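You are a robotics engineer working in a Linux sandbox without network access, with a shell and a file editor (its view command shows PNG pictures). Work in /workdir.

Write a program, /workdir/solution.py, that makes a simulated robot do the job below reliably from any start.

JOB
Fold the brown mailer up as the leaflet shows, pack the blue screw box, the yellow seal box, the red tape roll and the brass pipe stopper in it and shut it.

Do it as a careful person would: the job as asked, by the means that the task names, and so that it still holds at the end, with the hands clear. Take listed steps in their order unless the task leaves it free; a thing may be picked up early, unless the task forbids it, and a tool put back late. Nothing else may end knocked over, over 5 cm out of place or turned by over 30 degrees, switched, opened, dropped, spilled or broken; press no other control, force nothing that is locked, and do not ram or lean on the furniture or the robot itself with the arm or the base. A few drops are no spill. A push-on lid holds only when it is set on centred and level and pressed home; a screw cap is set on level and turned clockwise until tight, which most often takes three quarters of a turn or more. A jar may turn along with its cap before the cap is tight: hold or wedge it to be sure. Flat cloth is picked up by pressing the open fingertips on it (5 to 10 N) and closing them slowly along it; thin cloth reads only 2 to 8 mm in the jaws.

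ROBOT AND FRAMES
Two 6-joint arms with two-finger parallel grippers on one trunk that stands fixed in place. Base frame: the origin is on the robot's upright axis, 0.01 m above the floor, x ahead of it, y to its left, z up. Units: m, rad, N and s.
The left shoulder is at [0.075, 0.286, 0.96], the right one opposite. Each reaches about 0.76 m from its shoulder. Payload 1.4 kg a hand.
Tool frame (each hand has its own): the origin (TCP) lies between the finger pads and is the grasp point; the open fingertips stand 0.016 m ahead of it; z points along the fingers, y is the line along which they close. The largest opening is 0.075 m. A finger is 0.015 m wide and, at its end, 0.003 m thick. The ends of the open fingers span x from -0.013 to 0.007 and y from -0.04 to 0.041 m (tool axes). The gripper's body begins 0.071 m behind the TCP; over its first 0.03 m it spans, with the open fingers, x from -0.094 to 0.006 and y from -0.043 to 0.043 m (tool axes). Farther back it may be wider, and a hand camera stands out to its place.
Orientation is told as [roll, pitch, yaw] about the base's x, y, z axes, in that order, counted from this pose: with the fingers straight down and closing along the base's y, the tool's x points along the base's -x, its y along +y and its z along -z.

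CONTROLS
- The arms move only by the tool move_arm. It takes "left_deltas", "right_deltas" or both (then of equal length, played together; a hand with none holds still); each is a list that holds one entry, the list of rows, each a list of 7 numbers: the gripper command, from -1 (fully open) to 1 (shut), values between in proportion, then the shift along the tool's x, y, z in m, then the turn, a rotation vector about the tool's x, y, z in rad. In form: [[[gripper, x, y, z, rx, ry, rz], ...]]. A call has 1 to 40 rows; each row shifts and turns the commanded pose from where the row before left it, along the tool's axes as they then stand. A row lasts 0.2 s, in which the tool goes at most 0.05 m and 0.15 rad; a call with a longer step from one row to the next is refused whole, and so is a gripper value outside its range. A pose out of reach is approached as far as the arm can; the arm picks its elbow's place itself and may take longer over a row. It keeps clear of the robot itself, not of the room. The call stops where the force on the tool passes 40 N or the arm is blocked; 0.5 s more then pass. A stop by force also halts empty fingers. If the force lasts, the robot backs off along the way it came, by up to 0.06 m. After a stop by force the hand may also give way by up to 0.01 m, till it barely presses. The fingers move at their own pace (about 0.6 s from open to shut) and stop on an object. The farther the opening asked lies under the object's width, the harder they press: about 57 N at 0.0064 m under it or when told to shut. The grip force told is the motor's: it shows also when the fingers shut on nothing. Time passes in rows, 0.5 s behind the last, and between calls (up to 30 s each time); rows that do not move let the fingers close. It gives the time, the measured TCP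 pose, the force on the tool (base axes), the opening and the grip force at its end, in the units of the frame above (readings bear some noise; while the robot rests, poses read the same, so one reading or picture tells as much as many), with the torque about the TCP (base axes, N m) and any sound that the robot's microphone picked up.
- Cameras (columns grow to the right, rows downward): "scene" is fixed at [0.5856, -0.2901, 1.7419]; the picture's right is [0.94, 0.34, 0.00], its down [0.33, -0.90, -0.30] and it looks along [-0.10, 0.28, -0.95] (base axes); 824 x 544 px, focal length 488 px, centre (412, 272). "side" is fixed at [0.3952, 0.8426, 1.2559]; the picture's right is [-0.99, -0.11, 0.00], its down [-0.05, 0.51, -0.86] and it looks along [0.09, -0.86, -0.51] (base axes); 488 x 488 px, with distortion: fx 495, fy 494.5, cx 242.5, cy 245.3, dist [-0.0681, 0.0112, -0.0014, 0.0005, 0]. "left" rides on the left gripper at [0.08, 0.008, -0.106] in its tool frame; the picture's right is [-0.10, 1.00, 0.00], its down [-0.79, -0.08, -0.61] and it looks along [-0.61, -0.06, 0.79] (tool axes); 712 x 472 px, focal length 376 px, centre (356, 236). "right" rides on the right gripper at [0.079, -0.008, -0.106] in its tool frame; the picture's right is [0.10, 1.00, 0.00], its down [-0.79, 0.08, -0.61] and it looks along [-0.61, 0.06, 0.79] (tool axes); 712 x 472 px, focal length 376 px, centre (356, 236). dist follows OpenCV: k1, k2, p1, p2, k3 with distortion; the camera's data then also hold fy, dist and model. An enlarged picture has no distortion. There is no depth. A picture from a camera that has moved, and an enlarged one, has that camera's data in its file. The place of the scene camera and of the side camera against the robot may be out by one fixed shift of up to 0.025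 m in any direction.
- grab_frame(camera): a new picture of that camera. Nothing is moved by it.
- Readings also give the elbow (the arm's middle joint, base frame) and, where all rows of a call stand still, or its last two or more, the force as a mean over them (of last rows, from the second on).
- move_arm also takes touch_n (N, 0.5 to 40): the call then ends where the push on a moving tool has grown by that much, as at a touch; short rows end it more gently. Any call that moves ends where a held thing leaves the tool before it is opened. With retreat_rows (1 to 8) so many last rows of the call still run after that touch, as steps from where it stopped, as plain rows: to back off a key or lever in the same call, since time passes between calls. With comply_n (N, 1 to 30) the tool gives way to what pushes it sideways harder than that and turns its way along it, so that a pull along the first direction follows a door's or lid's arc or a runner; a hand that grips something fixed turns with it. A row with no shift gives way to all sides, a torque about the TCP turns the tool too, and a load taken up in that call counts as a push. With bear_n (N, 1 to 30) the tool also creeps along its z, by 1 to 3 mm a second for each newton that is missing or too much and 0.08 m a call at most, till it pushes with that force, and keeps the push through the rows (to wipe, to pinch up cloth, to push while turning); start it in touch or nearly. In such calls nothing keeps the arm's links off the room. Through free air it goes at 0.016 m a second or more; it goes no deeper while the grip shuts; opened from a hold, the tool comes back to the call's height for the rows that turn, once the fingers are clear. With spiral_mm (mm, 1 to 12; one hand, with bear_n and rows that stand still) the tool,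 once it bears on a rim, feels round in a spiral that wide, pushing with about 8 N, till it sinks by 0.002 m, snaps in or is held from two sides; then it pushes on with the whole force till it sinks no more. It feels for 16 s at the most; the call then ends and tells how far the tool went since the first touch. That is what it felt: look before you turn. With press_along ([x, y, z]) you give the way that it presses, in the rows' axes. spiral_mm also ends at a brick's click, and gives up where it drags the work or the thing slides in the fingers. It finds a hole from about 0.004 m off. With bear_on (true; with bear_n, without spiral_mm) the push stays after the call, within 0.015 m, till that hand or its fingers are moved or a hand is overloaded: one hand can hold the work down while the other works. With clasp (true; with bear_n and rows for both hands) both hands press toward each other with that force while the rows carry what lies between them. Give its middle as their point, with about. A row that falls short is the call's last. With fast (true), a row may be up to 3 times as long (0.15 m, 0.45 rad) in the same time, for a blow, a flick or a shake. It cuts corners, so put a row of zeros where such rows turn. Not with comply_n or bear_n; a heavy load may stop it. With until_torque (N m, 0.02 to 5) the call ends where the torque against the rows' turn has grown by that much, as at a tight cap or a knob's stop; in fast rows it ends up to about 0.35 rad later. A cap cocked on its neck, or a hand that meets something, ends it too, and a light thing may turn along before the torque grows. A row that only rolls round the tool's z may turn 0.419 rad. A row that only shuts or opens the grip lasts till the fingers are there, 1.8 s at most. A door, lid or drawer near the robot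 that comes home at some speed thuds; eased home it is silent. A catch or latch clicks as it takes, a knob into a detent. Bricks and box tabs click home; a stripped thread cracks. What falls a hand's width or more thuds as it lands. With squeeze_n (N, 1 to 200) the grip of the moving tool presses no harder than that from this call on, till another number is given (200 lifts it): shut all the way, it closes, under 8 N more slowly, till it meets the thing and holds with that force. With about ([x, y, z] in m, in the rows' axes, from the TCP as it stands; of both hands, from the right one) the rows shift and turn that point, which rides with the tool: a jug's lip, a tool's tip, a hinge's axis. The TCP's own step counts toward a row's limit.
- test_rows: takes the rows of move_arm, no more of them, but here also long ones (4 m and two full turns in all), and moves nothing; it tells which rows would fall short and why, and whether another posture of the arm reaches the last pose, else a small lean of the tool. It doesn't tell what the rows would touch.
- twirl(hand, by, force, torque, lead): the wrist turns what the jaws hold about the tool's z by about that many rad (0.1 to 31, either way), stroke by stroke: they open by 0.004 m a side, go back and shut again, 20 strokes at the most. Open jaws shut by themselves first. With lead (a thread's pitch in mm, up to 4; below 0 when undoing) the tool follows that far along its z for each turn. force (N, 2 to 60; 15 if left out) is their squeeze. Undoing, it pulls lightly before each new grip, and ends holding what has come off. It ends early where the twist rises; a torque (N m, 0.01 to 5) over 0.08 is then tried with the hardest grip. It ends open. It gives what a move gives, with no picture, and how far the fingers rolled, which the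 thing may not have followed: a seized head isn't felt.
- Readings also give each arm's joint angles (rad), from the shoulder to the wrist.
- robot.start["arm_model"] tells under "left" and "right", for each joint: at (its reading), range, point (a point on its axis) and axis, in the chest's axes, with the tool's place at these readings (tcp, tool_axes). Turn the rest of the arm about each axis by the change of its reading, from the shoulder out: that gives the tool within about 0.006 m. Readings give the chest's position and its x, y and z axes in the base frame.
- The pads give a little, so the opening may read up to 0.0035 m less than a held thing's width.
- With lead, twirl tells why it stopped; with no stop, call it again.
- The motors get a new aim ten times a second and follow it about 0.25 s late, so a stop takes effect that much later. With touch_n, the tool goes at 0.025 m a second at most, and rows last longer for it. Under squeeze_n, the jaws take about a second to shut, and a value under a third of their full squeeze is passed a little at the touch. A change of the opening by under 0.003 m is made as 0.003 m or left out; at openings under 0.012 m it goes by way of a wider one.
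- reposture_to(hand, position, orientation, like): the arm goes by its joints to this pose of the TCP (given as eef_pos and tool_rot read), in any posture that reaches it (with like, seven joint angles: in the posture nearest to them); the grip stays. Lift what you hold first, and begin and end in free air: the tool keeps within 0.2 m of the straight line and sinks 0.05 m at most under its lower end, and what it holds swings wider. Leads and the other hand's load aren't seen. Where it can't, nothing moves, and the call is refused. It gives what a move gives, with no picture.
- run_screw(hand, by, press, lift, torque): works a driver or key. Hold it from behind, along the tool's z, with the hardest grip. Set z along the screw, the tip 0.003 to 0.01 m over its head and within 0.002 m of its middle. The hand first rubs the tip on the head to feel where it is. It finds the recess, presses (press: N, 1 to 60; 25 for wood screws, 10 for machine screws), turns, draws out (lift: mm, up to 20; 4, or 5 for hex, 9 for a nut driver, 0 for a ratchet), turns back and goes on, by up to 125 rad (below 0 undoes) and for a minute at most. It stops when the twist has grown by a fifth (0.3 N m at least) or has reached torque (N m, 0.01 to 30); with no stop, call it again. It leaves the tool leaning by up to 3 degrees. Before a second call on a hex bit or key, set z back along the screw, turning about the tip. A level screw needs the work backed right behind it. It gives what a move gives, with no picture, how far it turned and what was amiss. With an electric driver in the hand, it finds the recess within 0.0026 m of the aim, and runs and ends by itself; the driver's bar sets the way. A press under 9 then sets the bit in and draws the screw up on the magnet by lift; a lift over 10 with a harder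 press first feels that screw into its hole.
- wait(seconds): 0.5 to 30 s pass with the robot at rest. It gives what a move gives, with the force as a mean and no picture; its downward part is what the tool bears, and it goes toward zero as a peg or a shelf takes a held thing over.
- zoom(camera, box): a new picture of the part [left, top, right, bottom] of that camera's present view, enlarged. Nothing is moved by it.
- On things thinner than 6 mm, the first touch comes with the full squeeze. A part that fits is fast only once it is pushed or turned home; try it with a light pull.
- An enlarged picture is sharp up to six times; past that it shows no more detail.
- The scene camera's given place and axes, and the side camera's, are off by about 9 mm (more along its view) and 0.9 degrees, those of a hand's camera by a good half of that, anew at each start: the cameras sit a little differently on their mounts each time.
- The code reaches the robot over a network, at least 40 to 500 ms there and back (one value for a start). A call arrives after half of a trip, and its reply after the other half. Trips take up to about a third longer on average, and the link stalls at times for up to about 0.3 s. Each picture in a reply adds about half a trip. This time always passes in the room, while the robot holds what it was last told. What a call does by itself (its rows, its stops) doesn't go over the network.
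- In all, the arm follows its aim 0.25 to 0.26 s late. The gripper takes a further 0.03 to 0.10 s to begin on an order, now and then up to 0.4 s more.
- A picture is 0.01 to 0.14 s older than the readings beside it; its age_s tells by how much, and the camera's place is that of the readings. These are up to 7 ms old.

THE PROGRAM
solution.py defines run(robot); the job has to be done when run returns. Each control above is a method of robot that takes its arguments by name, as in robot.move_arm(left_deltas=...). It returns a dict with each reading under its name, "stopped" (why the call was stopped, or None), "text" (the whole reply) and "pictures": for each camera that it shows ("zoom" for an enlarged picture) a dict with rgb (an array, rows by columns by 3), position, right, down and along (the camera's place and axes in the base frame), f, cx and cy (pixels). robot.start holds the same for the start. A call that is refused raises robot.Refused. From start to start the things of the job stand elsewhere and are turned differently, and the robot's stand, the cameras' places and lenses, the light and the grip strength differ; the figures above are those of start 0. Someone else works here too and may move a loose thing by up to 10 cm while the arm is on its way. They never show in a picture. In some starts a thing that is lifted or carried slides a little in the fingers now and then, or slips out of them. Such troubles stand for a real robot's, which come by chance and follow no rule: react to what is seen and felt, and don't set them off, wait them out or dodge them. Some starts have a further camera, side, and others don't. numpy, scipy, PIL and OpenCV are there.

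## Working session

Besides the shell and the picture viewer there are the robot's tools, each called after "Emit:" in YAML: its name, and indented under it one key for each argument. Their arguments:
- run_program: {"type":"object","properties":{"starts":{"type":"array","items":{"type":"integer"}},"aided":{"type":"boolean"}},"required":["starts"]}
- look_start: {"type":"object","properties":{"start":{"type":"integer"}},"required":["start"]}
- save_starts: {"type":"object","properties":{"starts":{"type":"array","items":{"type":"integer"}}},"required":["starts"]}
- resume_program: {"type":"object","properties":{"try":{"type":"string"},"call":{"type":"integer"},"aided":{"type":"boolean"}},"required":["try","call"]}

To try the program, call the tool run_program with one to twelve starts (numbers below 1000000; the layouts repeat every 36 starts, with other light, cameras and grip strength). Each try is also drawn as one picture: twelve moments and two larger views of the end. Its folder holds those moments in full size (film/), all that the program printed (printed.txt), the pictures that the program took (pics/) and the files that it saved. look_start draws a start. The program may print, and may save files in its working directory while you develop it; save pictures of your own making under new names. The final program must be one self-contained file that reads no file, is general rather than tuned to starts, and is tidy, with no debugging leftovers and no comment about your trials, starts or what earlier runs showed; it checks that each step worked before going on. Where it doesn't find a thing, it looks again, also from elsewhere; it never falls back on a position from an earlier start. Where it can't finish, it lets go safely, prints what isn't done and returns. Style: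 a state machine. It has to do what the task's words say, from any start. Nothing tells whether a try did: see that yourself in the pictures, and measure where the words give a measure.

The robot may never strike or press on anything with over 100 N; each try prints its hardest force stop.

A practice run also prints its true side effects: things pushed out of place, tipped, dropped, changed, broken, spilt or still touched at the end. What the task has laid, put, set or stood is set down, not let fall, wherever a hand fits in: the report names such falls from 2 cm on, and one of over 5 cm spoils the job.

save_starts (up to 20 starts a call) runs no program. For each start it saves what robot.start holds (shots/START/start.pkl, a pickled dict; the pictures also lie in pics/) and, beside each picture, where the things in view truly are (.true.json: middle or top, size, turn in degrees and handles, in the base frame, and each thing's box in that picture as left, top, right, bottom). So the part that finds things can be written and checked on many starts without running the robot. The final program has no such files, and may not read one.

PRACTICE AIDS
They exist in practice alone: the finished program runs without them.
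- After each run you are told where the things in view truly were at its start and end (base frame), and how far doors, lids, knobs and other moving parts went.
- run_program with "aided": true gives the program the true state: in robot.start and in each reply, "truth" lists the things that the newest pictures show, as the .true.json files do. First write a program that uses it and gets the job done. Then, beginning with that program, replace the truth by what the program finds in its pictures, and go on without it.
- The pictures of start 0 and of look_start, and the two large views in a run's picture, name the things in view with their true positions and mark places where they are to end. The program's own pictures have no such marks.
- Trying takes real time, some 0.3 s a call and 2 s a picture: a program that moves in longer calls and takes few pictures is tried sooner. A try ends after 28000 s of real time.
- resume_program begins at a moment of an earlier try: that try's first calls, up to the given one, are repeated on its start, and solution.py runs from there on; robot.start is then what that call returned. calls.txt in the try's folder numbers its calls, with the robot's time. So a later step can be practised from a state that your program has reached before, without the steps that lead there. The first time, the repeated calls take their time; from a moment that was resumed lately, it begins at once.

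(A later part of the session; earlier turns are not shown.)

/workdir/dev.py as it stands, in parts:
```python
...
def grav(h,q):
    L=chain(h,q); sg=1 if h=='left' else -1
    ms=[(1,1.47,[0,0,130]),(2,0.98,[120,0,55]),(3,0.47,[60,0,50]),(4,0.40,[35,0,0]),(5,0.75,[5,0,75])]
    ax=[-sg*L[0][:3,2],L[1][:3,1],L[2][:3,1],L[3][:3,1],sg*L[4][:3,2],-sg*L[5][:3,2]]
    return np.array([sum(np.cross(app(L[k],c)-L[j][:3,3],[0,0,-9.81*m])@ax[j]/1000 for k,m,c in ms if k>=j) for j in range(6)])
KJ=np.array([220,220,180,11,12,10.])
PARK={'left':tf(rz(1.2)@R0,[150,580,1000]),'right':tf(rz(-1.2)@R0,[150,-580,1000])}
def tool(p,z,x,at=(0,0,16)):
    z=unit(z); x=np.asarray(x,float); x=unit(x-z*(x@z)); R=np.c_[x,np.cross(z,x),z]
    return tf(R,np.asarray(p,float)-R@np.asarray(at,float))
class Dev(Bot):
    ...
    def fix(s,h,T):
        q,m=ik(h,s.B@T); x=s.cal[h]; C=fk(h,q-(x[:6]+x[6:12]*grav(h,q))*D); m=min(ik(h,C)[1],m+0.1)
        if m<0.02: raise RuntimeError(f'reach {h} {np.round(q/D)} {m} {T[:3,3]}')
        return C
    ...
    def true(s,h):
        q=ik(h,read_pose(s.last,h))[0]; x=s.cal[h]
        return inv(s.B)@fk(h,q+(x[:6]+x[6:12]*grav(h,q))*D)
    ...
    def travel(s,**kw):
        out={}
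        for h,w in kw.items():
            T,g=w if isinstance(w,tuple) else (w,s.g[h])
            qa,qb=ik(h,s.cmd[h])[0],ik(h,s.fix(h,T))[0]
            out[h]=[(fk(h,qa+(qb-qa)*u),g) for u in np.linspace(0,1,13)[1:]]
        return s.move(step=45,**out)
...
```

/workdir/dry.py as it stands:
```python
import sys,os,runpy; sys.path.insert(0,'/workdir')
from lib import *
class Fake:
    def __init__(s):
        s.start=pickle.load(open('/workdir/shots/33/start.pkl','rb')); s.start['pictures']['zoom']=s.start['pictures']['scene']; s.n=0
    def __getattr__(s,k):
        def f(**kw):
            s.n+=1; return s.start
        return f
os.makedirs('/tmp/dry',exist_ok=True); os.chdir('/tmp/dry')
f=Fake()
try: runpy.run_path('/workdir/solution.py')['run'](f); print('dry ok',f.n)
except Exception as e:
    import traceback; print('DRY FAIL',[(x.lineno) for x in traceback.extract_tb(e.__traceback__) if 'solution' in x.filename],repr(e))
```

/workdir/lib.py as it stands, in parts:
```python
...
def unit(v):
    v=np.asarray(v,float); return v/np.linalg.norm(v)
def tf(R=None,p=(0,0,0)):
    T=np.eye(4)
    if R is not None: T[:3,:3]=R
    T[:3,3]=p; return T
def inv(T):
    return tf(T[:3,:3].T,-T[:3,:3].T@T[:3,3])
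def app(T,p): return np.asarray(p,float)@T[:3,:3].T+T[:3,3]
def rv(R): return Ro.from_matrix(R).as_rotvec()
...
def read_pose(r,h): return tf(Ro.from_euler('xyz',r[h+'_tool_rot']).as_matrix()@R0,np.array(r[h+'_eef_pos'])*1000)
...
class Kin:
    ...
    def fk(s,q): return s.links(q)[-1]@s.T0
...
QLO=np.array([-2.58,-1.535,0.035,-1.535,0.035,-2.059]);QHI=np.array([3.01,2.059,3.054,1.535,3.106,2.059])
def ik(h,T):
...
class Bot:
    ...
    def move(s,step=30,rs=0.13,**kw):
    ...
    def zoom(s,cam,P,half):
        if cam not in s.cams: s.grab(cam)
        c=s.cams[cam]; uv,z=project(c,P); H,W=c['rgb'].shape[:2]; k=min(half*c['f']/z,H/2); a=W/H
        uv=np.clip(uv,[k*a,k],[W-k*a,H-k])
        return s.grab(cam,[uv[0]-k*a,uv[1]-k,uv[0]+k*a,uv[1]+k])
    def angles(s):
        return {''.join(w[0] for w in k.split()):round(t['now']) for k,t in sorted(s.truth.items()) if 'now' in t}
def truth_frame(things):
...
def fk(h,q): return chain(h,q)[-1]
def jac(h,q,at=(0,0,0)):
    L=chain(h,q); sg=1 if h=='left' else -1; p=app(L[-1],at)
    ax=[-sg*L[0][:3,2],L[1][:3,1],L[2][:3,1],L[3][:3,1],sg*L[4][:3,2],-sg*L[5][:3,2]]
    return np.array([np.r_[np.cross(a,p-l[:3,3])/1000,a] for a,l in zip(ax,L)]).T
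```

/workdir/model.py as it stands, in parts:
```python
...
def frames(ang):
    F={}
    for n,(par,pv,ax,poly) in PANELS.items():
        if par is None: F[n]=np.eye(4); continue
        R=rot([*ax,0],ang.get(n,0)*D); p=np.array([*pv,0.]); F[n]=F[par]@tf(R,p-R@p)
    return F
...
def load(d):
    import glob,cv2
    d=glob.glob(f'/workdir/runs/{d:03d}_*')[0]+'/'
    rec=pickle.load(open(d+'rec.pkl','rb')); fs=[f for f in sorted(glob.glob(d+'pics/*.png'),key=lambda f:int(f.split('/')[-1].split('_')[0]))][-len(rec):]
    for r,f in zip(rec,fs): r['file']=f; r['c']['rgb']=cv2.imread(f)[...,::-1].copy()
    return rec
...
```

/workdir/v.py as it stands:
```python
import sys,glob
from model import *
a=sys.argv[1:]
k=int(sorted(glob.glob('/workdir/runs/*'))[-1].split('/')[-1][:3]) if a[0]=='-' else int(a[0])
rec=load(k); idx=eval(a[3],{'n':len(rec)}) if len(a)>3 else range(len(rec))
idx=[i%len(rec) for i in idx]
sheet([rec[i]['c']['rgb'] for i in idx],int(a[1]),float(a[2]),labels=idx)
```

Emit:
resume_program:
  try: "006_start33"
  call: 1
  aided: true

```text
start 33: the program ran to its end; ended at 103 s after 53 calls; force stops 0; side effects: none; picture: runs/028_start33/film.png
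truly, at the start (base frame, m): brown mailer middle [0.355, 0.037, 0.753], turned -67.0 degrees; blue screw box middle [0.567, -0.235, 0.764], turned 122.0 degrees; brown mailer inside top [0.359, 0.039, 0.755], turned -67.0 degrees; yellow seal box middle [0.546, -0.317, 0.764], turned 122.0 degrees; red tape roll middle [0.655, -0.261, 0.764], turned 118.0 degrees; brass pipe stopper middle [0.627, -0.192, 0.766], turned 118.0 degrees; brown mailer front wall middle [0.274, 0.002, 0.753], turned to 0.0 degrees (shut 90.0, open 0.0); brown mailer left front ear middle [0.23, 0.109, 0.753], turned to -0.0 degrees (shut 90.0, open 0.0); brown mailer left outer wall middle [0.306, 0.153, 0.753], turned to -0.0 degrees (shut 90.0, open 0.0); brown mailer left wall top middle [0.292, 0.186, 0.753], turned to 0.0 degrees (shut 90.0, open 0.0); brown mailer right front ear middle [0.32, -0.103, 0.753], turned to -0.0 degrees (shut 90.0, open 0.0); brown mailer back wall middle [0.438, 0.072, 0.753], turned to -0.0 degrees (shut 90.0, open 0.0); brown mailer left inner wall middle [0.279, 0.219, 0.753], turned to 0.0 degrees (shut 90.0, open 0.0); brown mailer left back ear middle [0.391, 0.177, 0.753], turned to 0.0 degrees (shut 90.0, open 0.0); brown mailer right outer wall middle [0.405, -0.079, 0.753], turned to -0.0 degrees (shut 90.0, open 0.0); brown mailer right inner wall middle [0.432, -0.145, 0.753], turned to 0.0 degrees (shut 90.0, open 0.0)
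truly, at the end (base frame, m): brown mailer middle [0.365, 0.033, 0.753], turned -68.0 degrees; blue screw box middle [0.567, -0.235, 0.764], turned 122.0 degrees; brown mailer inside top [0.369, 0.034, 0.755], turned -68.0 degrees; yellow seal box middle [0.546, -0.317, 0.764], turned 122.0 degrees; red tape roll middle [0.655, -0.261, 0.764], turned 118.0 degrees; brass pipe stopper middle [0.627, -0.192, 0.766], turned 118.0 degrees; brown mailer front wall middle [0.284, 0.001, 0.765], turned to 21.5 degrees (shut 90.0, open 0.0); brown mailer left front ear middle [0.243, 0.108, 0.765], turned to 0.0 degrees (shut 90.0, open 0.0); brown mailer left outer wall middle [0.318, 0.15, 0.753], turned to 0.0 degrees (shut 90.0, open 0.0); brown mailer right front ear middle [0.33, -0.103, 0.774], turned to 21.9 degrees (shut 90.0, open 0.0); brown mailer left wall top middle [0.305, 0.183, 0.753], turned to -0.0 degrees (shut 90.0, open 0.0); brown mailer left inner wall middle [0.292, 0.216, 0.753], turned to -0.0 degrees (shut 90.0, open 0.0); brown mailer back wall middle [0.448, 0.065, 0.753], turned to -0.0 degrees (shut 90.0, open 0.0); brown mailer right outer wall middle [0.411, -0.084, 0.753], turned to 0.0 degrees (shut 90.0, open 0.0); brown mailer left back ear middle [0.404, 0.171, 0.758], turned to 10.8 degrees (shut 90.0, open 0.0); brown mailer right wall top middle [0.424, -0.118, 0.753], turned to -0.1 degrees (shut 90.0, open 0.0)
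truly, parts that move: brown mailer front wall turns from 90 (shut) to 0 (open) degrees: 0 at the start, 0 to 51.4 on the way, 21.5 at the end; brown mailer left front ear turns from 90 (shut) to 0 (open) degrees: -0 at the start, -0 to -0 on the way, 0 at the end; brown mailer left outer wall turns from 90 (shut) to 0 (open) degrees: -0 at the start, -0 to -0 on the way, 0 at the end; brown mailer left wall top turns from 90 (shut) to 0 (open) degrees: 0 at the start, 0 to 0 on the way, -0 at the end; brown mailer right front ear turns from 90 (shut) to 0 (open) degrees: -0 at the start, -0 to 51.8 on the way, 21.9 at the end; brown mailer back wall turns from 90 (shut) to 0 (open) degrees: -0 at the start, -0 to -0 on the way, -0 at the end; brown mailer left inner wall turns from 90 (shut) to 0 (open) degrees: 0 at the start, 0 to 0 on the way, -0 at the end; brown mailer left back ear turns from 90 (shut) to 0 (open) degrees: 0 at the start, 0 to 33.9 on the way, 10.8 at the end
```

```bash
cd /workdir && ./lg && python3 v.py - 4 0.45 "[2,3,4,5,6,7,8,9,10,n-3,n-2,n-1]"
```

```text
 sg (-1 0)
1 r err [1 0 0] F [2 0 -0] w63.1 0 
2 r err [1 0 1] F [-0 0 0] w63.1 0  
3 r err [-11 9 13] F [-2 7 30] w61.9 0  
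4 r err [-11 6 13] F [2 1 30] w58.1 8  
5 r err [ -8 -15 16] F [1 -1 29] w56.6 10   SEE 0 rfe 15 {'rfe': 21} [ 2 -0] -0.1
7 r err [ -8 -38 32] F [0 1 33] w54.7 7   SEE 1 rfe 33 {'rfe': 40} [0 0] 0.0
9 r err [ -6 -56 55 ] F [-0 -0 31] w48.6 14   SEE 2 rfe 48 {'rfe': 52} [-0 0] 0.2
11 r err [ 0 -0 -0] F [0 -0 -1] w62.3 0   SEE 3 rest {'rfe': 22} [-1 0] -0.2 sg (-1 25)
13 r err [ 1 -0 0] F [-1 0 -1] w62.3 0 
14 r err [1 0 1] F [-0 0 0] w62.3 0  
15 r err [42 38 29] F [-5 7 38] w61.6 0  
16 r err [45 31 28] F [-1 1 36] w44.1 8  
17 r err [40 19 24] F [-1 6 24] w04.9 0   SEE 4 rbe 15 {'rfe': 22} [ 0 -0] 0.1
19 r err [ 2 -2 -0] F [-0 -0 -0] w63.1 0   SEE 5 rest {'rfe': 22} [-3 0] 0.0 sg (-1 0)
21 r err [1 0 0] F [-0 0 0] w69.9 0 
22 r err [ 0 -0 2 ] F [0 0 0] w69.9 0  
23 r err [-13 7 19] F [-3 8 31] w69.2 0  
24 r err [-10 0 17] F [0 1 31] w53.2 12  
25 r err [ -3 -13 19 ] F [-0 0 27] w24.7 0   SEE 6 riw 15 {'rfe': 22} [0 0] 0.0
27 r err [ 1 -1 -1 ] F [-0 -0 -1] w69.9 0   SEE 7 rest {'rfe': 22} [-3 0] -0.3
29 r err [ 0 -0 -1] F [-0 1 -0] w69.9 0  sg (1 0)
30 l err [ 2 -0 1] F [-1 0 0] w63.1 0 
31 l err [ 1 -1 3] F [-0 0 -0] w63.1 0  
32 l err [ 5 -11 10] F [1 -3 18] w62.3 0  
33 l err [ 3 -9 10] F [-0 0 15] w58.1 4  
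34 l err [-7 0 10] F [-0 2 13] w55.1 6   SEE 8 lbe 9 {'lbe': 14} [-1 0] 0.3
36 l err [-17 10 16] F [-1 2 14] w51.7 6   SEE 9 lbe 21 {'lbe': 25} [ 1 -0] -0.3
38 l err [-24 19 24] F [-2 3 13] w48.3 5   SEE 10 lbe 30 {'lbe': 34} [ 2 -0] -0.4
40 l err [ 1 -0 0] F [-0 -0 -0] w63.5 0   SEE 11 rest {'lbe': 11} [9 2] -0.7 sg (-1 5)
42 l err [ 1 -1 1] F [-0 1 0] w74.9 0 
43 l err [ 2 -1 3] F [-1 0 0] w74.9 0  
44 l err [21 3 14] F [7 2 36] w74.1 0  
45 l err [19 3 14] F [3 -0 35] w72.2 15  
46 l err [-7 4 16 ] F [-0 -1 32] w71.1 15   SEE 12 fw 15 {'fw': 19 'lbe': 11 'rfe': 22} [-0 -1] 0.2
48 l err [-39 6 34] F [-2 -0 31] w65.7 8   SEE 13 fw 33 {'fw': 38 'lbe': 11 'rfe': 22} [0 0] 0.0
50 l err [-64 6 61 ] F [-3 -1 31] w61.2 15   SEE 14 fw 48 {'fw': 51 'lbe': 11 'rfe': 22} [0 0] 0.0
52 l err [ 0 -0 0] F [0 0 -0] w74.9 0   SEE 15 rest {'fw': 22 'lbe': 11 'rfe': 22} [2 5] -0.3
```

View /workdir/pics/m.png

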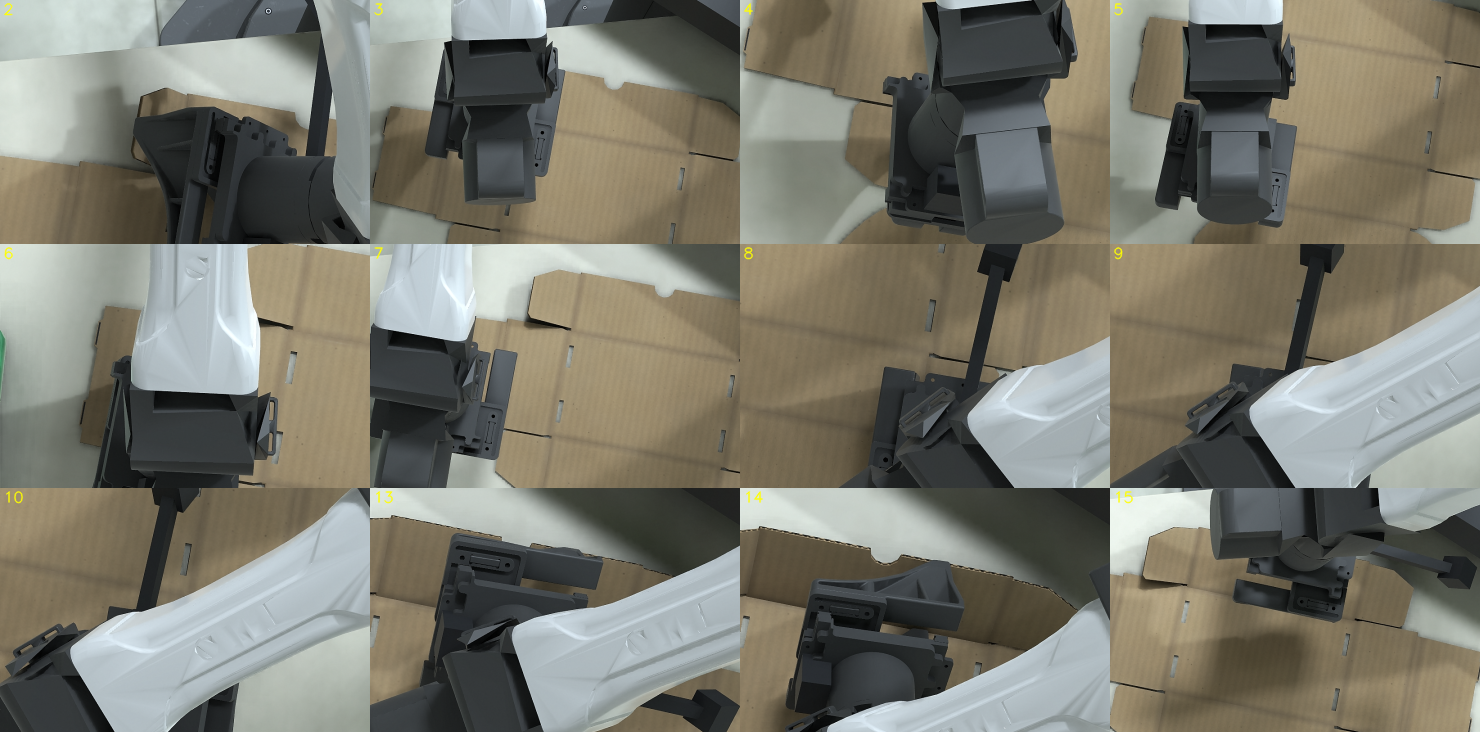

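```bash
cd /workdir
cat > ops.py <<'E'
from dev import *
import model
G=lambda w:1-2*min(max(w,0),75)/75
S_,C_=lambda a:np.sin(a*D),lambda a:np.cos(a*D)
def hinge(o,u,n=(0,0,1)):
    u=unit(u); n=unit(n); return tf(np.c_[u,np.cross(n,u),n],o)
FL={'fw':(hinge((-40,-56.5,0),(0,-1,0)),64.2,180),'tf':(hinge((0,231.3,0),(0,1,0)),58,155)}
for s,k in(('r',1),('l',-1)):
    FL[s+'fe']=(hinge((90*k,-83,0),(k,0,0)),52,59);FL[s+'be']=(hinge((90*k,80,0),(k,0,0)),52,59);FL[s+'lw']=(hinge((82*k,187,0),(k,0,0)),55.7,100);FL[s+'iw']=(hinge((165.2*k,0,0),(k,0,0)),61.8,107)
class Grip:
    def __init__(s,H,flip,pitch): s.H,s.flip,s.pitch=H,flip,pitch
    def __call__(s,a,w,side,u,z,F=None,g=None,t=0):
        z0=np.array([S_(a),0,-C_(a)]); zz=z0*C_(s.pitch)+[0,S_(s.pitch),0]
        R=tool((0,0,0),zz,(0,s.flip,0))[:3,:3]; at=np.array([0,np.sign(R[:,1]@[C_(a),0,S_(a)])*side*w/2,16])
        T=s.H@tf(R,np.array([u,t,z])-3*abs(S_(s.pitch))*z0-R@at)
        return dict(T=T,w=w if g is None else g,at=at,F=None if F is None else s.H[:3,:3]@[F[0],0,F[1]])
class O(Dev):
    def __init__(s,robot,start):
        super().__init__(robot,start); s.ang={}; s.quiet=True
    def p(s,*a):
        if not isinstance(a[0],int): print(*a,file=s.log,flush=True)
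    def locate(s,note='',P=(0,0,0),half=170,cam='scene'):
        s.zoom(cam,app(s.B,P),half); old=s.B; s.ang.update(s.angles())
        try:
            th=[dict(t,now=5) for t in s.truth.values()]; B=truth_frame(th); dz=B[2,3]-old[2,3]; B[2,3]=old[2,3]
            if sum(k in s.truth for k in('front wall','back wall','left outer wall','right outer wall'))>1: s.B=B
        except KeyError: s.p('no base'); dz=0
        d=inv(old)@s.B
        s.p(f'SEE{len(s.rec)-1} c{s.n}',note,' '.join(f'{k}{v}' for k,v in s.angles().items() if abs(v)>1),'| d',*np.round(d[:2,3]).astype(int),round(dz),round(rv(d[:3,:3])[2]/D,1))
    def wrench(s,h,p):
        if p['F'] is None: return p['T']
        q=ik(h,s.B@p['T'])[0]
        return inv(s.B)@fk(h,q+jac(h,q,p['at'])[:3].T@(s.B[:3,:3]@p['F'])/KJ)
    def do(s,h,ps,gr=None,note='',**kw):
        r=s.move(**{h:[(s.fix(h,s.wrench(h,p)),G(p['w'])) for p in ps]},**kw)
        if gr or r['stopped']: s.tell(h,gr,note)
        for k,v in r.items():
            if 'sound' in k or 'heard' in k: s.p('  sound',v)
        return r
    def tell(s,h,gr,note):
        r=s.last; H=gr.H if gr else np.eye(4); T=inv(H)@s.true(h); w=r[h+'_width']*1000; P=app(T,[[0,-w/2,16],[0,w/2,16]]); P=P[np.argsort(P[:,0])]; R=(s.B@H)[:3,:3].T
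        f=lambda v,n=1:' '.join(f'{x:.{n}f}' for x in v)
        s.p(f' c{s.n} {note} in',f(P[0]),'out',f(P[1,::2]),f'a{np.arctan2(T[0,2],-T[2,2])/D:.1f} w{w:.1f} g{r[h+"_grasp_force"]:.0f} F',f(R@r[h+'_ft_force'],0),'M',f((R@r[h+'_wrist_torque'])[1:2],2),r['stopped'] or '')
    def margin(s,h,ps): return min(ik(h,s.B@s.wrench(h,p))[1] for p in ps)
    def goto(s,h,p): s.travel(**{h:(p['T'],G(p['w']))})
    def park(s,h): s.travel(**{h:inv(s.B)@PARK[h]})
    def choose(s,h,H,f,pitches=range(-35,36,5),flips=(1,-1)):
        o=[(min(.2,m:=s.margin(h,f(g:=Grip(H,fl,p))))-abs(p)/500,m,g) for fl in flips for p in pitches]; _,m,g=max(o,key=lambda x:x[0])
        s.p('choose',h,g.flip,g.pitch,round(m,2)); return g
    def lift(s,h,g,L,N=25,S=12,top=46,bias=-0.3,p=7):
        w0=min(75,L+p+4); a0=-3/w0/D+bias; u=-(w0-L-3.5)
        s.do(h,[g(a0,w0,-1,u,7)],squeeze_n=200)
        s.do(h,[g(a0,w0,-1,u,1.5,(0,-n)) for n in(2,4,N)],g,'press',step=4)
        s.do(h,[g(a0,L-u,-1,u,1.5,(0,-N),L-u-4)]*4,g,'catch',squeeze_n=S)
        w=s.last[h+'_width']*1000
        W=lambda a:w+a*a/8000*u
        s.do(h,[g(a,W(a),-1,u,1.5,(0,-N),0) for a in np.arange(0,top+1,2.)],g,'tilt',step=8,rs=0.07)
        w1=s.last[h+'_width']*1000; ok=w1>L-12
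        s.do(h,[g(a,w1+(w-w1)*k,-1,u,1.5,(0,-N+k*(N-8)),w1+(w-w1)*k) for k in np.linspace(0,1,6) for a in [top-k*(top-18)]]+[g(18,w+3,-1,u,1.5,(0,-4)),g(16,w+4,-1,u,4),g(0,w+4,-1,u,5)],g,'off',step=12,squeeze_n=30)
        return ok
    def pinch(s,h,g,L,rest=21,d=None):
        d=d or L*S_(rest)
        def V(a,dz=-2):
            w=d/np.tan(a*D)+3; return g(0,w,1,L*C_(a)+1.5,L*S_(a)-d+1.5+dz)
        s.do(h,[V(rest,3)]+[V(a) for a in (22,24,26,29,32,36,40,45,50,56,63,70,80,90) if a>=rest]+[dict(V(90),w=0)]*3,g,'pinch',squeeze_n=30)
        return L-d
    def iron(s,h,g,L,r,k,top=175,mid=138,mu=0.3):
        s.do(h,[g(a-90,3,0,r*C_(a),r*S_(a)-2,g=0) for a in np.linspace(90,mid,9)],g,'rot',step=8); s.locate('rot',g.H[:3,3]*.7,110)
        ps=[]
        for e in np.linspace(0,1,16):
            th=mid+(top-mid)*e; a=(mid-90)*(1-e)**1.2-5*e; w=6+(L-r+4)*S_(min(90,th-90-a+12)); f=k/360*(th-.6*(th-15))*D/r*1000/(abs(C_(th))+mu*S_(th))
            ps.append(g(a,w,1,r*C_(th)+1.5*S_(th),r*S_(th)-1.5*C_(th),(-min(mu,abs(np.tan(th*D)))*f,-f)))
        s.do(h,ps,g,'iron',step=8,squeeze_n=200); s.locate('ironed',g.H[:3,3]*.7,110)
        s.do(h,[g(-5,w,1,r*C_(th)+3*S_(th),r*S_(th)+2) for th in np.linspace(top,90,6)]+[g(0,w,1,4,95)],step=15); s.locate('rest',g.H[:3,3]*.7,110)
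    def fold(s,h,k,top=175,N=25,S=12):
        H,L,kk=FL[k]; g=s.choose(h,H,lambda g:[g(0,65,-1,-7,95),g(46,55,-1,-7,1,(0,-N)),g(48,3,0,-25,22)])
        s.goto(h,g(0,L+10,-1,-7,90))
        for bias in(-0.3,-1.3,0.7):
            ok=s.lift(h,g,L,N,S,bias=bias); s.locate(k,H[:3,3]*.7,110)
            if ok: break
        else: raise SystemExit
        r=s.pinch(h,g,L)
        if top: s.iron(h,g,L,r,kk,top)
        return g,r
E
cat > solution.py <<'E'
import sys; sys.path.insert(0,'/workdir')
from ops import *
def run(robot):
    b=O(robot,33)
    b.fold('right','rbe'); b.park('right')
    b.fold('left','lbe')
    b.fold('left','fw',165,30,18); b.park('left'); b.locate()
E
cat > lg <<'E'
#!/bin/sh
cat $(ls -d /workdir/runs/* | tail -1)/log.txt | cut -c1-${1:-200}
E
python3 dry.py; grep choose /tmp/dry/log.txt
```

```text
dry ok 45
choose right -1 30 0.42
choose left 1 -35 0.05
choose left -1 10 0.26
```

Emit:
resume_program:
  try: "006_start33"
  call: 1
  aided: true

```text
start 33: the program ran to its end; ended at 122 s after 45 calls; force stops 4, the hardest at 53 N; side effects: none; picture: runs/029_start33/film.png
truly, at the start (base frame, m): brown mailer middle [0.355, 0.037, 0.753], turned -67.0 degrees; blue screw box middle [0.567, -0.235, 0.764], turned 122.0 degrees; brown mailer inside top [0.359, 0.039, 0.755], turned -67.0 degrees; yellow seal box middle [0.546, -0.317, 0.764], turned 122.0 degrees; red tape roll middle [0.655, -0.261, 0.764], turned 118.0 degrees; brass pipe stopper middle [0.627, -0.192, 0.766], turned 118.0 degrees; brown mailer front wall middle [0.274, 0.002, 0.753], turned to 0.0 degrees (shut 90.0, open 0.0); brown mailer left front ear middle [0.23, 0.109, 0.753], turned to -0.0 degrees (shut 90.0, open 0.0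); brown mailer left outer wall middle [0.306, 0.153, 0.753], turned to -0.0 degrees (shut 90.0, open 0.0); brown mailer left wall top middle [0.292, 0.186, 0.753], turned to 0.0 degrees (shut 90.0, open 0.0); brown mailer right front ear middle [0.32, -0.103, 0.753], turned to -0.0 degrees (shut 90.0, open 0.0); brown mailer back wall middle [0.438, 0.072, 0.753], turned to -0.0 degrees (shut 90.0, open 0.0); brown mailer left inner wall middle [0.279, 0.219, 0.753], turned to 0.0 degrees (shut 90.0, open 0.0); brown mailer left back ear middle [0.391, 0.177, 0.753], turned to 0.0 degrees (shut 90.0, open 0.0); brown mailer right outer wall middle [0.405, -0.079, 0.753], turned to -0.0 degrees (shut 90.0, open 0.0); brown mailer right inner wall middle [0.432, -0.145, 0.753], turned to 0.0 degrees (shut 90.0, open 0.0)
truly, at the end (base frame, m): brown mailer middle [0.395, 0.074, 0.753], turned -70.0 degrees; blue screw box middle [0.567, -0.235, 0.764], turned 122.0 degrees; brown mailer inside top [0.399, 0.075, 0.755], turned -70.0 degrees; yellow seal box middle [0.546, -0.317, 0.764], turned 122.0 degrees; red tape roll middle [0.655, -0.261, 0.764], turned 118.0 degrees; brass pipe stopper middle [0.627, -0.192, 0.766], turned 118.0 degrees; brown mailer left inner wall middle [0.327, 0.259, 0.753], turned to 0.0 degrees (shut 90.0, open 0.0)
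truly, parts that move: brown mailer front wall turns from 90 (shut) to 0 (open) degrees: 0 at the start, -0.6 to 1.1 on the way, 0 at the end; brown mailer left front ear turns from 90 (shut) to 0 (open) degrees: -0 at the start, -0 to 0.1 on the way, 0.1 at the end; brown mailer left outer wall turns from 90 (shut) to 0 (open) degrees: -0 at the start, -0 to -0 on the way, 0 at the end; brown mailer left wall top turns from 90 (shut) to 0 (open) degrees: 0 at the start, 0 to 0 on the way, -0 at the end; brown mailer right front ear turns from 90 (shut) to 0 (open) degrees: -0 at the start, -0 to -0 on the way, 0 at the end; brown mailer back wall turns from 90 (shut) to 0 (open) degrees: -0 at the start, -0 to 0.1 on the way, -0 at the end; brown mailer left inner wall turns from 90 (shut) to 0 (open) degrees: 0 at the start, 0 to 0 on the way, 0 at the end; brown mailer left back ear turns from 90 (shut) to 0 (open) degrees: 0 at the start, 0 to 172 on the way, 96.2 at the end
```

```bash
cd /workdir && ./lg
```

```text
choose right -1 30 0.42
 c3 press in -1.4 -14.0 -11.5 out 60.2 -12.8 a-1.6 w61.6 g0 F -5 0 31 M -0.31 
 c4 catch in -1.4 -14.2 -11.6 out 59.0 -12.8 a-1.6 w60.4 g10 F -1 0 31 M 0.24 
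 c5 tilt in 1.4 -9.4 -6.5 out 34.5 29.1 a46.2 w48.6 g11 F -2 1 28 M 0.29 
 c6 off in -6.0 1.7 5.4 out 59.7 5.5 a0.1 w65.7 g0 F -1 -0 -1 M -0.01 
SEE0 c7 rbe rbe19 | d -2 1 0 0.4
 c8 pinch in -1.5 5.2 38.4 out 0.8 38.3 a-0.8 w2.3 g30 F 1 -2 5 M 0.06 
 c9 rot in -24.1 5.5 27.4 out -22.6 29.2 a49.4 w2.3 g31 F 1 -0 3 M 0.01 
SEE1 c10 rot rbe139 | d 5 5 0 -0.3
 c11 iron in -46.7 -2.1 10.5 out -19.1 9.9 a-1.0 w27.7 g10 F 0 -6 27 M -0.77 
SEE2 c12 ironed rbe141 | d -7 -1 0 -0.3
SEE3 c14 rest rbe83 | d -16 5 0 0.0
choose left 1 -35 0.18
 c18 press in 2.8 11.4 -5.4 out 64.4 -6.1 a-1.4 w61.6 g0 F -6 2 32 M -0.39 
 c19 catch in 4.0 11.5 -5.7 out 62.5 -6.2 a-1.1 w58.5 g9 F -2 1 33 M 0.44 
 c20 tilt in -0.5 5.8 0.5 out 32.4 35.8 a46.3 w48.3 g14 F 1 2 29 M 0.19 
 c21 off in -8.1 -2.0 8.4 out 53.1 8.3 a-0.0 w61.2 g0 F -1 0 1 M -0.02 
SEE4 c22 lbe lbe20 rbe83 | d -1 1 0 -0.7
 c23 pinch in -8.0 -8.1 43.5 out -6.1 43.4 a-1.5 w1.9 g30 F 1 5 14 M 0.02 
 c24 rot in -27.4 -6.9 29.0 out -26.1 30.4 a49.4 w1.9 g30 F 1 -1 3 M 0.00 
SEE5 c25 rot lbe139 rbe83 | d -4 10 0 1.3
 c26 iron in -61.4 1.8 9.0 out -34.1 6.6 a-5.1 w27.4 g0 F 0 3 16 M -0.28 
SEE6 c27 ironed lbe172 rbe83 | d 8 -1 0 0.0
SEE7 c29 rest lbe96 rbe83 | d 7 1 0 -0.6
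choose left -1 15 0.29
 c32 press in -7.7 -1.2 5.1 out 66.4 3.6 a-1.3 w74.1 g0 F -1 2 4 M -0.16 stopped in row 16 (left hand): the force on the tool passed its limit at 48 N (the readings are from after the stop); the comma
 c33 catch in -0.2 -5.6 2.1 out 67.4 -0.0 a-1.9 w67.6 g2 F 1 -1 18 M 0.03 stopped in row 4 (left hand): the force on the tool passed its limit at 42 N (the readings are from after the stop); the comma
 c34 tilt in -0.5 -5.5 1.8 out 65.6 2.0 a0.0 w66.1 g0 F 4 -0 19 M 0.76 stopped in row 6 (left hand): the force on the tool passed its limit at 53 N (the readings are from after the stop); the commande
 c35 off in -1.0 -5.8 1.7 out 64.9 11.0 a7.9 w66.5 g0 F 1 0 20 M 0.57 stopped in row 3 (left hand): the force on the tool passed its limit at 52 N (the readings are from after the stop); the commanded
SEE8 c36 fw lbe96 rbe83 | d -2 2 0 -0.4
 c37 pinch in -0.7 -4.5 35.8 out -0.7 35.8 a-0.3 w0.0 g9 F -0 -0 1 M -0.00 
 c38 rot in -31.4 -5.6 20.0 out -31.4 20.0 a47.6 w0.0 g9 F 1 -0 1 M 0.00 
SEE9 c39 rot lbe96 rbe83 | d 0 0 0 0.0
 c40 iron in -82.7 -8.1 6.6 out -49.9 2.1 a-7.8 w33.1 g0 F 1 1 11 M -0.22 
SEE10 c41 ironed lbe96 rbe82 | d -6 27 0 -1.9
SEE11 c43 rest lbe96 rbe82 | d -1 1 0 -0.4
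SEE12 c45   | d 0 0 0 0.0
```

```bash
cd /workdir && python3 -c "
import pickle,numpy as np
np.set_printoptions(precision=2,suppress=True,linewidth=200)
print(pickle.load(open('cal33.pkl','rb')))"
cat > solution.py <<'E'
import sys; sys.path.insert(0,'/workdir')
from ops import *
def run(robot):
    b=O(robot,33); out=[]
    for h,sg in(('right',1),('left',-1)):
        for P,z in(((20*sg,0),(0,0.05,-1)),((20*sg,30),(0,0.6,-1)),((20*sg,0),(0.6,0.1,-1)),((20*sg,0),(-0.6,0.2,-1)),((100*sg,-80),(0,-0.3,-1))):
            T=lambda zz:tool([*P,zz],z,[0,-1,0] if z[1]<0 else [1*sg,-1,0]); at=np.array([0,0,16.])
            W=lambda zz,F=None:dict(T=T(zz),w=0,at=at,F=None if F is None else np.array(F,float))
            if b.margin(h,[W(50),W(0,(0,4,-22)),W(0,(0,-4,-22))])<0.05: b.p('skip',h,z); continue
            b.goto(h,W(50)); b.do(h,[W(8)]); seq=[]
            for F in((0,0,-4),(0,0,-10),(0,0,-20),(4,0,-20),(0,4,-20),(-4,0,-20),(0,-4,-20),(0,0,-10)):
                r=b.do(h,[W(1.5,F)],step=6); seq.append((F,b.cmd[h].copy(),{k:v for k,v in r.items() if k.startswith(h)}))
            out.append((h,b.B@T(1.5),seq)); b.do(h,[W(4),W(50)])
        b.park(h)
    pickle.dump(out,open('/workdir/flex.pkl','wb'))
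E
python3 dry.py; cat /tmp/dry/log.txt
```

```text
{'left': array([-0.35,  0.7 , -1.18,  0.46,  0.91, -0.79,  0.  , -0.02,  0.18,  0.24, -0.13,  0.  ,  0.12, -0.12,  0.18]), 'right': array([-0.95,  1.29, -1.94,  1.42,  0.18, -0.56, -0.  , -0.04,  0.23,  0.24, -0.03, -0.  ,  0.14, -0.22, -0.08])}
dry ok 90
skip right (0.6, 0.1, -1)
skip left (-0.6, 0.2, -1)
```

Emit:
resume_program:
  try: "006_start33"
  call: 1

```text
start 33: the program ran to its end; ended at 158 s after 90 calls; force stops 0; side effects: none; picture: runs/030_start33/film.png
truly, at the start (base frame, m): brown mailer middle [0.355, 0.037, 0.753], turned -67.0 degrees; blue screw box middle [0.567, -0.235, 0.764], turned 122.0 degrees; brown mailer inside top [0.359, 0.039, 0.755], turned -67.0 degrees; yellow seal box middle [0.546, -0.317, 0.764], turned 122.0 degrees; red tape roll middle [0.655, -0.261, 0.764], turned 118.0 degrees; brass pipe stopper middle [0.627, -0.192, 0.766], turned 118.0 degrees; brown mailer front wall middle [0.274, 0.002, 0.753], turned to 0.0 degrees (shut 90.0, open 0.0); brown mailer left front ear middle [0.23, 0.109, 0.753], turned to -0.0 degrees (shut 90.0, open 0.0); brown mailer left outer wall middle [0.306, 0.153, 0.753], turned to -0.0 degrees (shut 90.0, open 0.0); brown mailer left wall top middle [0.292, 0.186, 0.753], turned to 0.0 degrees (shut 90.0, open 0.0); brown mailer right front ear middle [0.32, -0.103, 0.753], turned to -0.0 degrees (shut 90.0, open 0.0); brown mailer back wall middle [0.438, 0.072, 0.753], turned to -0.0 degrees (shut 90.0, open 0.0); brown mailer left inner wall middle [0.279, 0.219, 0.753], turned to 0.0 degrees (shut 90.0, open 0.0); brown mailer left back ear middle [0.391, 0.177, 0.753], turned to 0.0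 degrees (shut 90.0, open 0.0); brown mailer right outer wall middle [0.405, -0.079, 0.753], turned to -0.0 degrees (shut 90.0, open 0.0); brown mailer right inner wall middle [0.432, -0.145, 0.753], turned to 0.0 degrees (shut 90.0, open 0.0)
truly, at the end (base frame, m): brown mailer middle [0.357, 0.036, 0.753], turned -67.0 degrees; blue screw box middle [0.567, -0.235, 0.764], turned 122.0 degrees; brown mailer inside top [0.36, 0.037, 0.755], turned -67.0 degrees; yellow seal box middle [0.546, -0.317, 0.764], turned 122.0 degrees; red tape roll middle [0.655, -0.261, 0.764], turned 118.0 degrees; brass pipe stopper middle [0.627, -0.192, 0.766], turned 118.0 degrees; brown mailer left inner wall middle [0.28, 0.217, 0.753], turned to -0.0 degrees (shut 90.0, open 0.0)
truly, parts that move: brown mailer front wall turns from 90 (shut) to 0 (open) degrees: 0 at the start, 0 to 0 on the way, 0 at the end; brown mailer left front ear turns from 90 (shut) to 0 (open) degrees: -0 at the start, -0 to -0 on the way, -0 at the end; brown mailer left outer wall turns from 90 (shut) to 0 (open) degrees: -0 at the start, -0 to -0 on the way, 0 at the end; brown mailer left wall top turns from 90 (shut) to 0 (open) degrees: 0 at the start, 0 to 0 on the way, -0 at the end; brown mailer right front ear turns from 90 (shut) to 0 (open) degrees: -0 at the start, -0 to -0 on the way, 0 at the end; brown mailer back wall turns from 90 (shut) to 0 (open) degrees: -0 at the start, -0 to -0 on the way, -0 at the end; brown mailer left inner wall turns from 90 (shut) to 0 (open) degrees: 0 at the start, 0 to 0 on the way, -0 at the end; brown mailer left back ear turns from 90 (shut) to 0 (open) degrees: 0 at the start, 0 to 0 on the way, 0 at the end
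```

```bash
cd /workdir && cat > flexfit.py <<'E'
from dev import *
np.set_printoptions(precision=2,suppress=True,linewidth=200)
d=pickle.load(open('flex.pkl','rb')); cal=pickle.load(open('cal33.pkl','rb'))
rows=[]
for i,(h,T,seq) in enumerate(d):
    for F,cmd,r in seq:
        q=ik(h,read_pose(r,h))[0]; qc=ik(h,cmd)[0]
        tau=jac(h,q).T@np.r_[r[h+'_ft_force'],r[h+'_wrist_torque']]
        rows.append((i,h,q,qc,tau,T,np.array(r[h+'_ft_force']),F))
dq=np.array([r[2]-r[3] for r in rows]); tau=np.array([r[4] for r in rows])
for j in range(6):
    A=np.c_[dq[:,j],np.ones(len(dq))]; x=np.linalg.lstsq(A,tau[:,j],rcond=None)[0]; print(j,x,(A@x-tau[:,j]).std().round(2),tau[:,j].std().round(2))
for h in('left','right'):
    R=[r for r in rows if r[1]==h and r[7][2]<-5]; ids=np.array([r[0] for r in R])
    def tips(x):
        return np.array([app(fk(h,r[2]+(cal[h][:6]+cal[h][6:12]*grav(h,r[2])+x[:6]*r[4]+x[6:]*(np.tanh((r[4]+grav(h,r[2]))/.2)-np.tanh(grav(h,r[2])/.2)))*D),[0,0,16])-app(r[5],[0,0,16]) for r in R])
    def res(x):
        P=tips(x); return np.r_[np.concatenate([(P[ids==i]-P[ids==i].mean(0)).ravel() for i in set(ids)]),x*.5]
    s=least_squares(res,np.zeros(12),loss='soft_l1'); print(h,s.x,res(s.x).std(),res(s.x*0).std()); P=tips(s.x); print(np.array([P[ids==i].mean(0) for i in set(ids)]))
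print([round(r[6][2]) for r in rows])
E
python3 flexfit.py
```

```text
0 [232.05   0.72] 0.8 1.12
1 [344.6   -0.83] 1.15 3.01
2 [186.85  -0.97] 1.57 1.95
3 [12.8  -0.12] 0.17 1.23
4 [12.76 -0.04] 0.11 0.93
5 [10.15  0.  ] 0.05 0.23
left [ 0.02  0.05  0.03  0.31  0.45 -0.56  0.11  0.13  0.15  0.13  0.23  0.44] 0.5502098906805404 1.8443916104134075
[[ 0.25 -2.89  0.65]
 [ 1.45 -0.08  3.79]
 [-3.23  0.63  1.82]
 [ 4.52 -2.37  1.94]]
right [ 0.05  0.06 -0.01  0.24  0.55  0.4   0.06  0.06  0.22  0.31  0.11  0.03] 0.7497858969705222 2.182257384099942
[[ 1.79  1.17  1.75]
 [ 0.64 -2.43  2.64]
 [-1.05 -1.63  2.12]
 [ 3.21  2.28  2.24]]
[5, 16, 26, 28, 26, 28, 26, 16, 12, 20, 28, 28, 27, 29, 29, 21, 10, 18, 28, 26, 30, 28, 24, 17, 7, 16, 28, 28, 30, 29, 28, 14, 1, 14, 26, 24, 27, 25, 24, 11, 8, 18, 28, 29, 28, 27, 28, 16, 12, 21, 25, 26, 28, 25, 26, 22, 7, 14, 26, 27, 26, 28, 25, 16]
```

```bash
cd /workdir
python3 - <<'E'
import re
s=open('/workdir/ops.py').read()
s=s.replace("class O(Dev):","""KS=np.array([250,300,200,12.8,12.8,10.2]); CF=np.array([.04,.04,.04,.35,.45,.4])*D; BL=np.array([.1,.1,.15,.2,.2,.2])*D
def hid(h,q,tau):
    g=grav(h,q); return CF*tau+BL*(np.tanh((tau+g)/.2)-np.tanh(g/.2))
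class O(Dev):
    def true(s,h):
        r=s.last; q=ik(h,read_pose(r,h))[0]; x=s.cal[h]; tau=jac(h,q).T@np.r_[r[h+'_ft_force'],r[h+'_wrist_torque']]
        return inv(s.B)@fk(h,q+(x[:6]+x[6:12]*grav(h,q))*D+hid(h,q,tau))
    def command(s,h,p):
        q,m=ik(h,s.B@p['T']); x=s.cal[h]; qc=q-(x[:6]+x[6:12]*grav(h,q))*D
        if p['F'] is not None:
            tau=-jac(h,q,p['at'])[:3].T@(s.B[:3,:3]@p['F']); qc=qc-tau/KS-hid(h,q,tau)
        C=fk(h,qc); return C,min(ik(h,C)[1],m+0.02,np.min(qc-QLO),np.min(QHI-qc))""")
s=re.sub(r"    def wrench\(s,h,p\):.*?    def do","    def do",s,flags=re.S)
s=s.replace("r=s.move(**{h:[(s.fix(h,s.wrench(h,p)),G(p['w'])) for p in ps]},**kw)","""if s.margin(h,ps)<0.01: raise RuntimeError(f'reach {h} {note} {[round(s.command(h,p)[1],2) for p in ps]}')
        r=s.move(**{h:[(s.command(h,p)[0],G(p['w'])) for p in ps]},**kw)""")
s=s.replace("        return r\n    def tell","        if r['stopped'] and 'limit' in r['stopped']: raise SystemExit\n        return r\n    def tell")
s=s.replace("r['stopped'] or '')","(r['stopped'] or '')[25:85])")
s=s.replace("return min(ik(h,s.B@s.wrench(h,p))[1] for p in ps)","return min(s.command(h,p)[1] for p in ps)")
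s=s.replace("""        s.do(h,[g(a0,w0,-1,u,1.5,(0,-n)) for n in(2,4,N)],g,'press',step=4)
""","""        s.do(h,[g(a0,w0,-1,u,1.5,(0,-n)) for n in(0,2,7)],g,'touch',step=4); s.land(h,g,g(a0,w0,0,u+w0/2,0))
        s.do(h,[g(a0,w0,-1,u,1.5,(0,-N))],g,'press',step=8)
""")
s=s.replace("    def lift(","""    def land(s,h,g,p):
        dz=(app(s.true(h),p['at'])-app(p['T'],p['at']))[2]
        if abs(dz)<15: g.H=tf(None,[0,0,dz])@g.H; s.p(' dz',round(dz,1))
    def lift(""")
s=s.replace("w=6+(L-r+4)*S_(min(90,th-90-a+12))","w=8+(L-r+20)*S_(min(90,th-90-a+5))")
s=s.replace("ps.append(g(a,w,1,r*C_(th)+1.5*S_(th),","ps.append(g(a,w,1,r*C_(th)+1.5*S_(th)-min(10,30*e),")
s=s.replace("r*C_(th)+3*S_(th),r*S_(th)+2)","r*C_(th)-10+3*S_(th),r*S_(th)+2)").replace("g(0,w,1,4,95)","g(0,w,1,-4,95)").replace("mid=138","mid=143")
open('/workdir/ops.py','w').write(s)
E
cat > solution.py <<'E'
import sys; sys.path.insert(0,'/workdir')
from ops import *
def run(robot):
    b=O(robot,33)
    b.fold('right','rbe',175,18,9); b.park('right')
    b.fold('left','lbe',175,18,9)
    b.fold('left','fw',165,28,18); b.park('left'); b.locate()
E
python3 dry.py
```

```text
DRY FAIL [6] RuntimeError('reach left rot [np.float64(0.83), np.float64(0.96), np.float64(0.92), np.float64(0.86), np.float64(0.7), np.float64(0.52), np.float64(0.33), np.float64(0.12), np.float64(-0.12)]')
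```

```bash
cd /workdir && sed -i 's/g(48,3,0,-25,22)/g(53,3,0,-30,22)/; s/pitches=range(-35,36,5)/pitches=range(-40,41,5)/; s/round(s.command(h,p)\[1\],2)/round(float(s.command(h,p)[1]),2)/' ops.py && python3 dry.py; grep choose /tmp/dry/log.txt
```

```text
DRY FAIL [6] RuntimeError('reach left [  45.   12.  141.   10.  127. -118.] 0.017846130706241414 [-114.     69.72  104.19]')
choose right -1 30 0.3
choose left -1 -40 0.02
```

```bash
cd /workdir && sed -i 's/def fold(s,h,k,top=175,N=25,S=12)/def fold(s,h,k,top=175,N=25,S=12,mid=143)/; s/g(53,3,0,-30,22)/g(mid-90,3,0,-30,22)/; s/s.iron(h,g,L,r,kk,top)/s.iron(h,g,L,r,kk,top,mid)/' ops.py && sed -i "s/'lbe',175,18,9/'lbe',175,18,9,137/" solution.py && python3 dry.py; grep choose /tmp/dry/log.txt
```

```text
dry ok 48
choose right -1 30 0.3
choose left 1 -40 0.16
choose left -1 15 0.24
```

Emit:
resume_program:
  try: "006_start33"
  call: 1
  aided: true

```text
start 33: the program ran to its end; ended at 106 s after 42 calls; force stops 0; side effects: order box front is still touched; picture: runs/031_start33/film.png
truly, at the start (base frame, m): brown mailer middle [0.355, 0.037, 0.753], turned -67.0 degrees; blue screw box middle [0.567, -0.235, 0.764], turned 122.0 degrees; brown mailer inside top [0.359, 0.039, 0.755], turned -67.0 degrees; yellow seal box middle [0.546, -0.317, 0.764], turned 122.0 degrees; red tape roll middle [0.655, -0.261, 0.764], turned 118.0 degrees; brass pipe stopper middle [0.627, -0.192, 0.766], turned 118.0 degrees; brown mailer front wall middle [0.274, 0.002, 0.753], turned to 0.0 degrees (shut 90.0, open 0.0); brown mailer left front ear middle [0.23, 0.109, 0.753], turned to -0.0 degrees (shut 90.0, open 0.0); brown mailer left outer wall middle [0.306, 0.153,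 0.753], turned to -0.0 degrees (shut 90.0, open 0.0); brown mailer left wall top middle [0.292, 0.186, 0.753], turned to 0.0 degrees (shut 90.0, open 0.0); brown mailer right front ear middle [0.32, -0.103, 0.753], turned to -0.0 degrees (shut 90.0, open 0.0); brown mailer back wall middle [0.438, 0.072, 0.753], turned to -0.0 degrees (shut 90.0, open 0.0); brown mailer left inner wall middle [0.279, 0.219, 0.753], turned to 0.0 degrees (shut 90.0, open 0.0); brown mailer left back ear middle [0.391, 0.177, 0.753], turned to 0.0 degrees (shut 90.0, open 0.0); brown mailer right outer wall middle [0.405, -0.079, 0.753], turned to -0.0 degrees (shut 90.0, open 0.0); brown mailer right inner wall middle [0.432, -0.145, 0.753], turned to 0.0 degrees (shut 90.0, open 0.0)
truly, at the end (base frame, m): brown mailer middle [0.334, 0.057, 0.753], turned -67.0 degrees; blue screw box middle [0.567, -0.235, 0.764], turned 122.0 degrees; brown mailer inside top [0.337, 0.059, 0.755], turned -67.0 degrees; yellow seal box middle [0.546, -0.317, 0.764], turned 122.0 degrees; red tape roll middle [0.655, -0.261, 0.764], turned 118.0 degrees; brass pipe stopper middle [0.627, -0.192, 0.766], turned 118.0 degrees; brown mailer front wall middle [0.252, 0.023, 0.753], turned to -0.1 degrees (shut 90.0, open 0.0); brown mailer left front ear middle [0.208, 0.13, 0.753], turned to 0.0 degrees (shut 90.0, open 0.0); brown mailer left outer wall middle [0.285, 0.173, 0.753], turned to 0.0 degrees (shut 90.0, open 0.0); brown mailer left wall top middle [0.271, 0.206, 0.753], turned to -0.0 degrees (shut 90.0, open 0.0); brown mailer right front ear middle [0.297, -0.083, 0.753], turned to 0.0 degrees (shut 90.0, open 0.0); brown mailer left inner wall middle [0.258, 0.239, 0.753], turned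 to 0.0 degrees (shut 90.0, open 0.0); brown mailer back wall middle [0.416, 0.091, 0.753], turned to -0.0 degrees (shut 90.0, open 0.0); brown mailer left back ear middle [0.371, 0.195, 0.762], turned to 20.7 degrees (shut 90.0, open 0.0); brown mailer right outer wall middle [0.382, -0.059, 0.754], turned to -0.0 degrees (shut 90.0, open 0.0); brown mailer right wall top middle [0.396, -0.092, 0.754], turned to 0.0 degrees (shut 90.0, open 0.0)
truly, parts that move: brown mailer front wall turns from 90 (shut) to 0 (open) degrees: 0 at the start, -0.1 to 0 on the way, -0.1 at the end; brown mailer left front ear turns from 90 (shut) to 0 (open) degrees: -0 at the start, -0 to -0 on the way, 0 at the end; brown mailer left outer wall turns from 90 (shut) to 0 (open) degrees: -0 at the start, -0 to -0 on the way, 0 at the end; brown mailer left wall top turns from 90 (shut) to 0 (open) degrees: 0 at the start, 0 to 0 on the way, -0 at the end; brown mailer right front ear turns from 90 (shut) to 0 (open) degrees: -0 at the start, -0 to -0 on the way, 0 at the end; brown mailer back wall turns from 90 (shut) to 0 (open) degrees: -0 at the start, -0 to -0 on the way, -0 at the end; brown mailer left inner wall turns from 90 (shut) to 0 (open) degrees: 0 at the start, 0 to 0 on the way, 0 at the end; brown mailer left back ear turns from 90 (shut) to 0 (open) degrees: 0 at the start, -0.4 to 50.1 on the way, 20.7 at the end
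```

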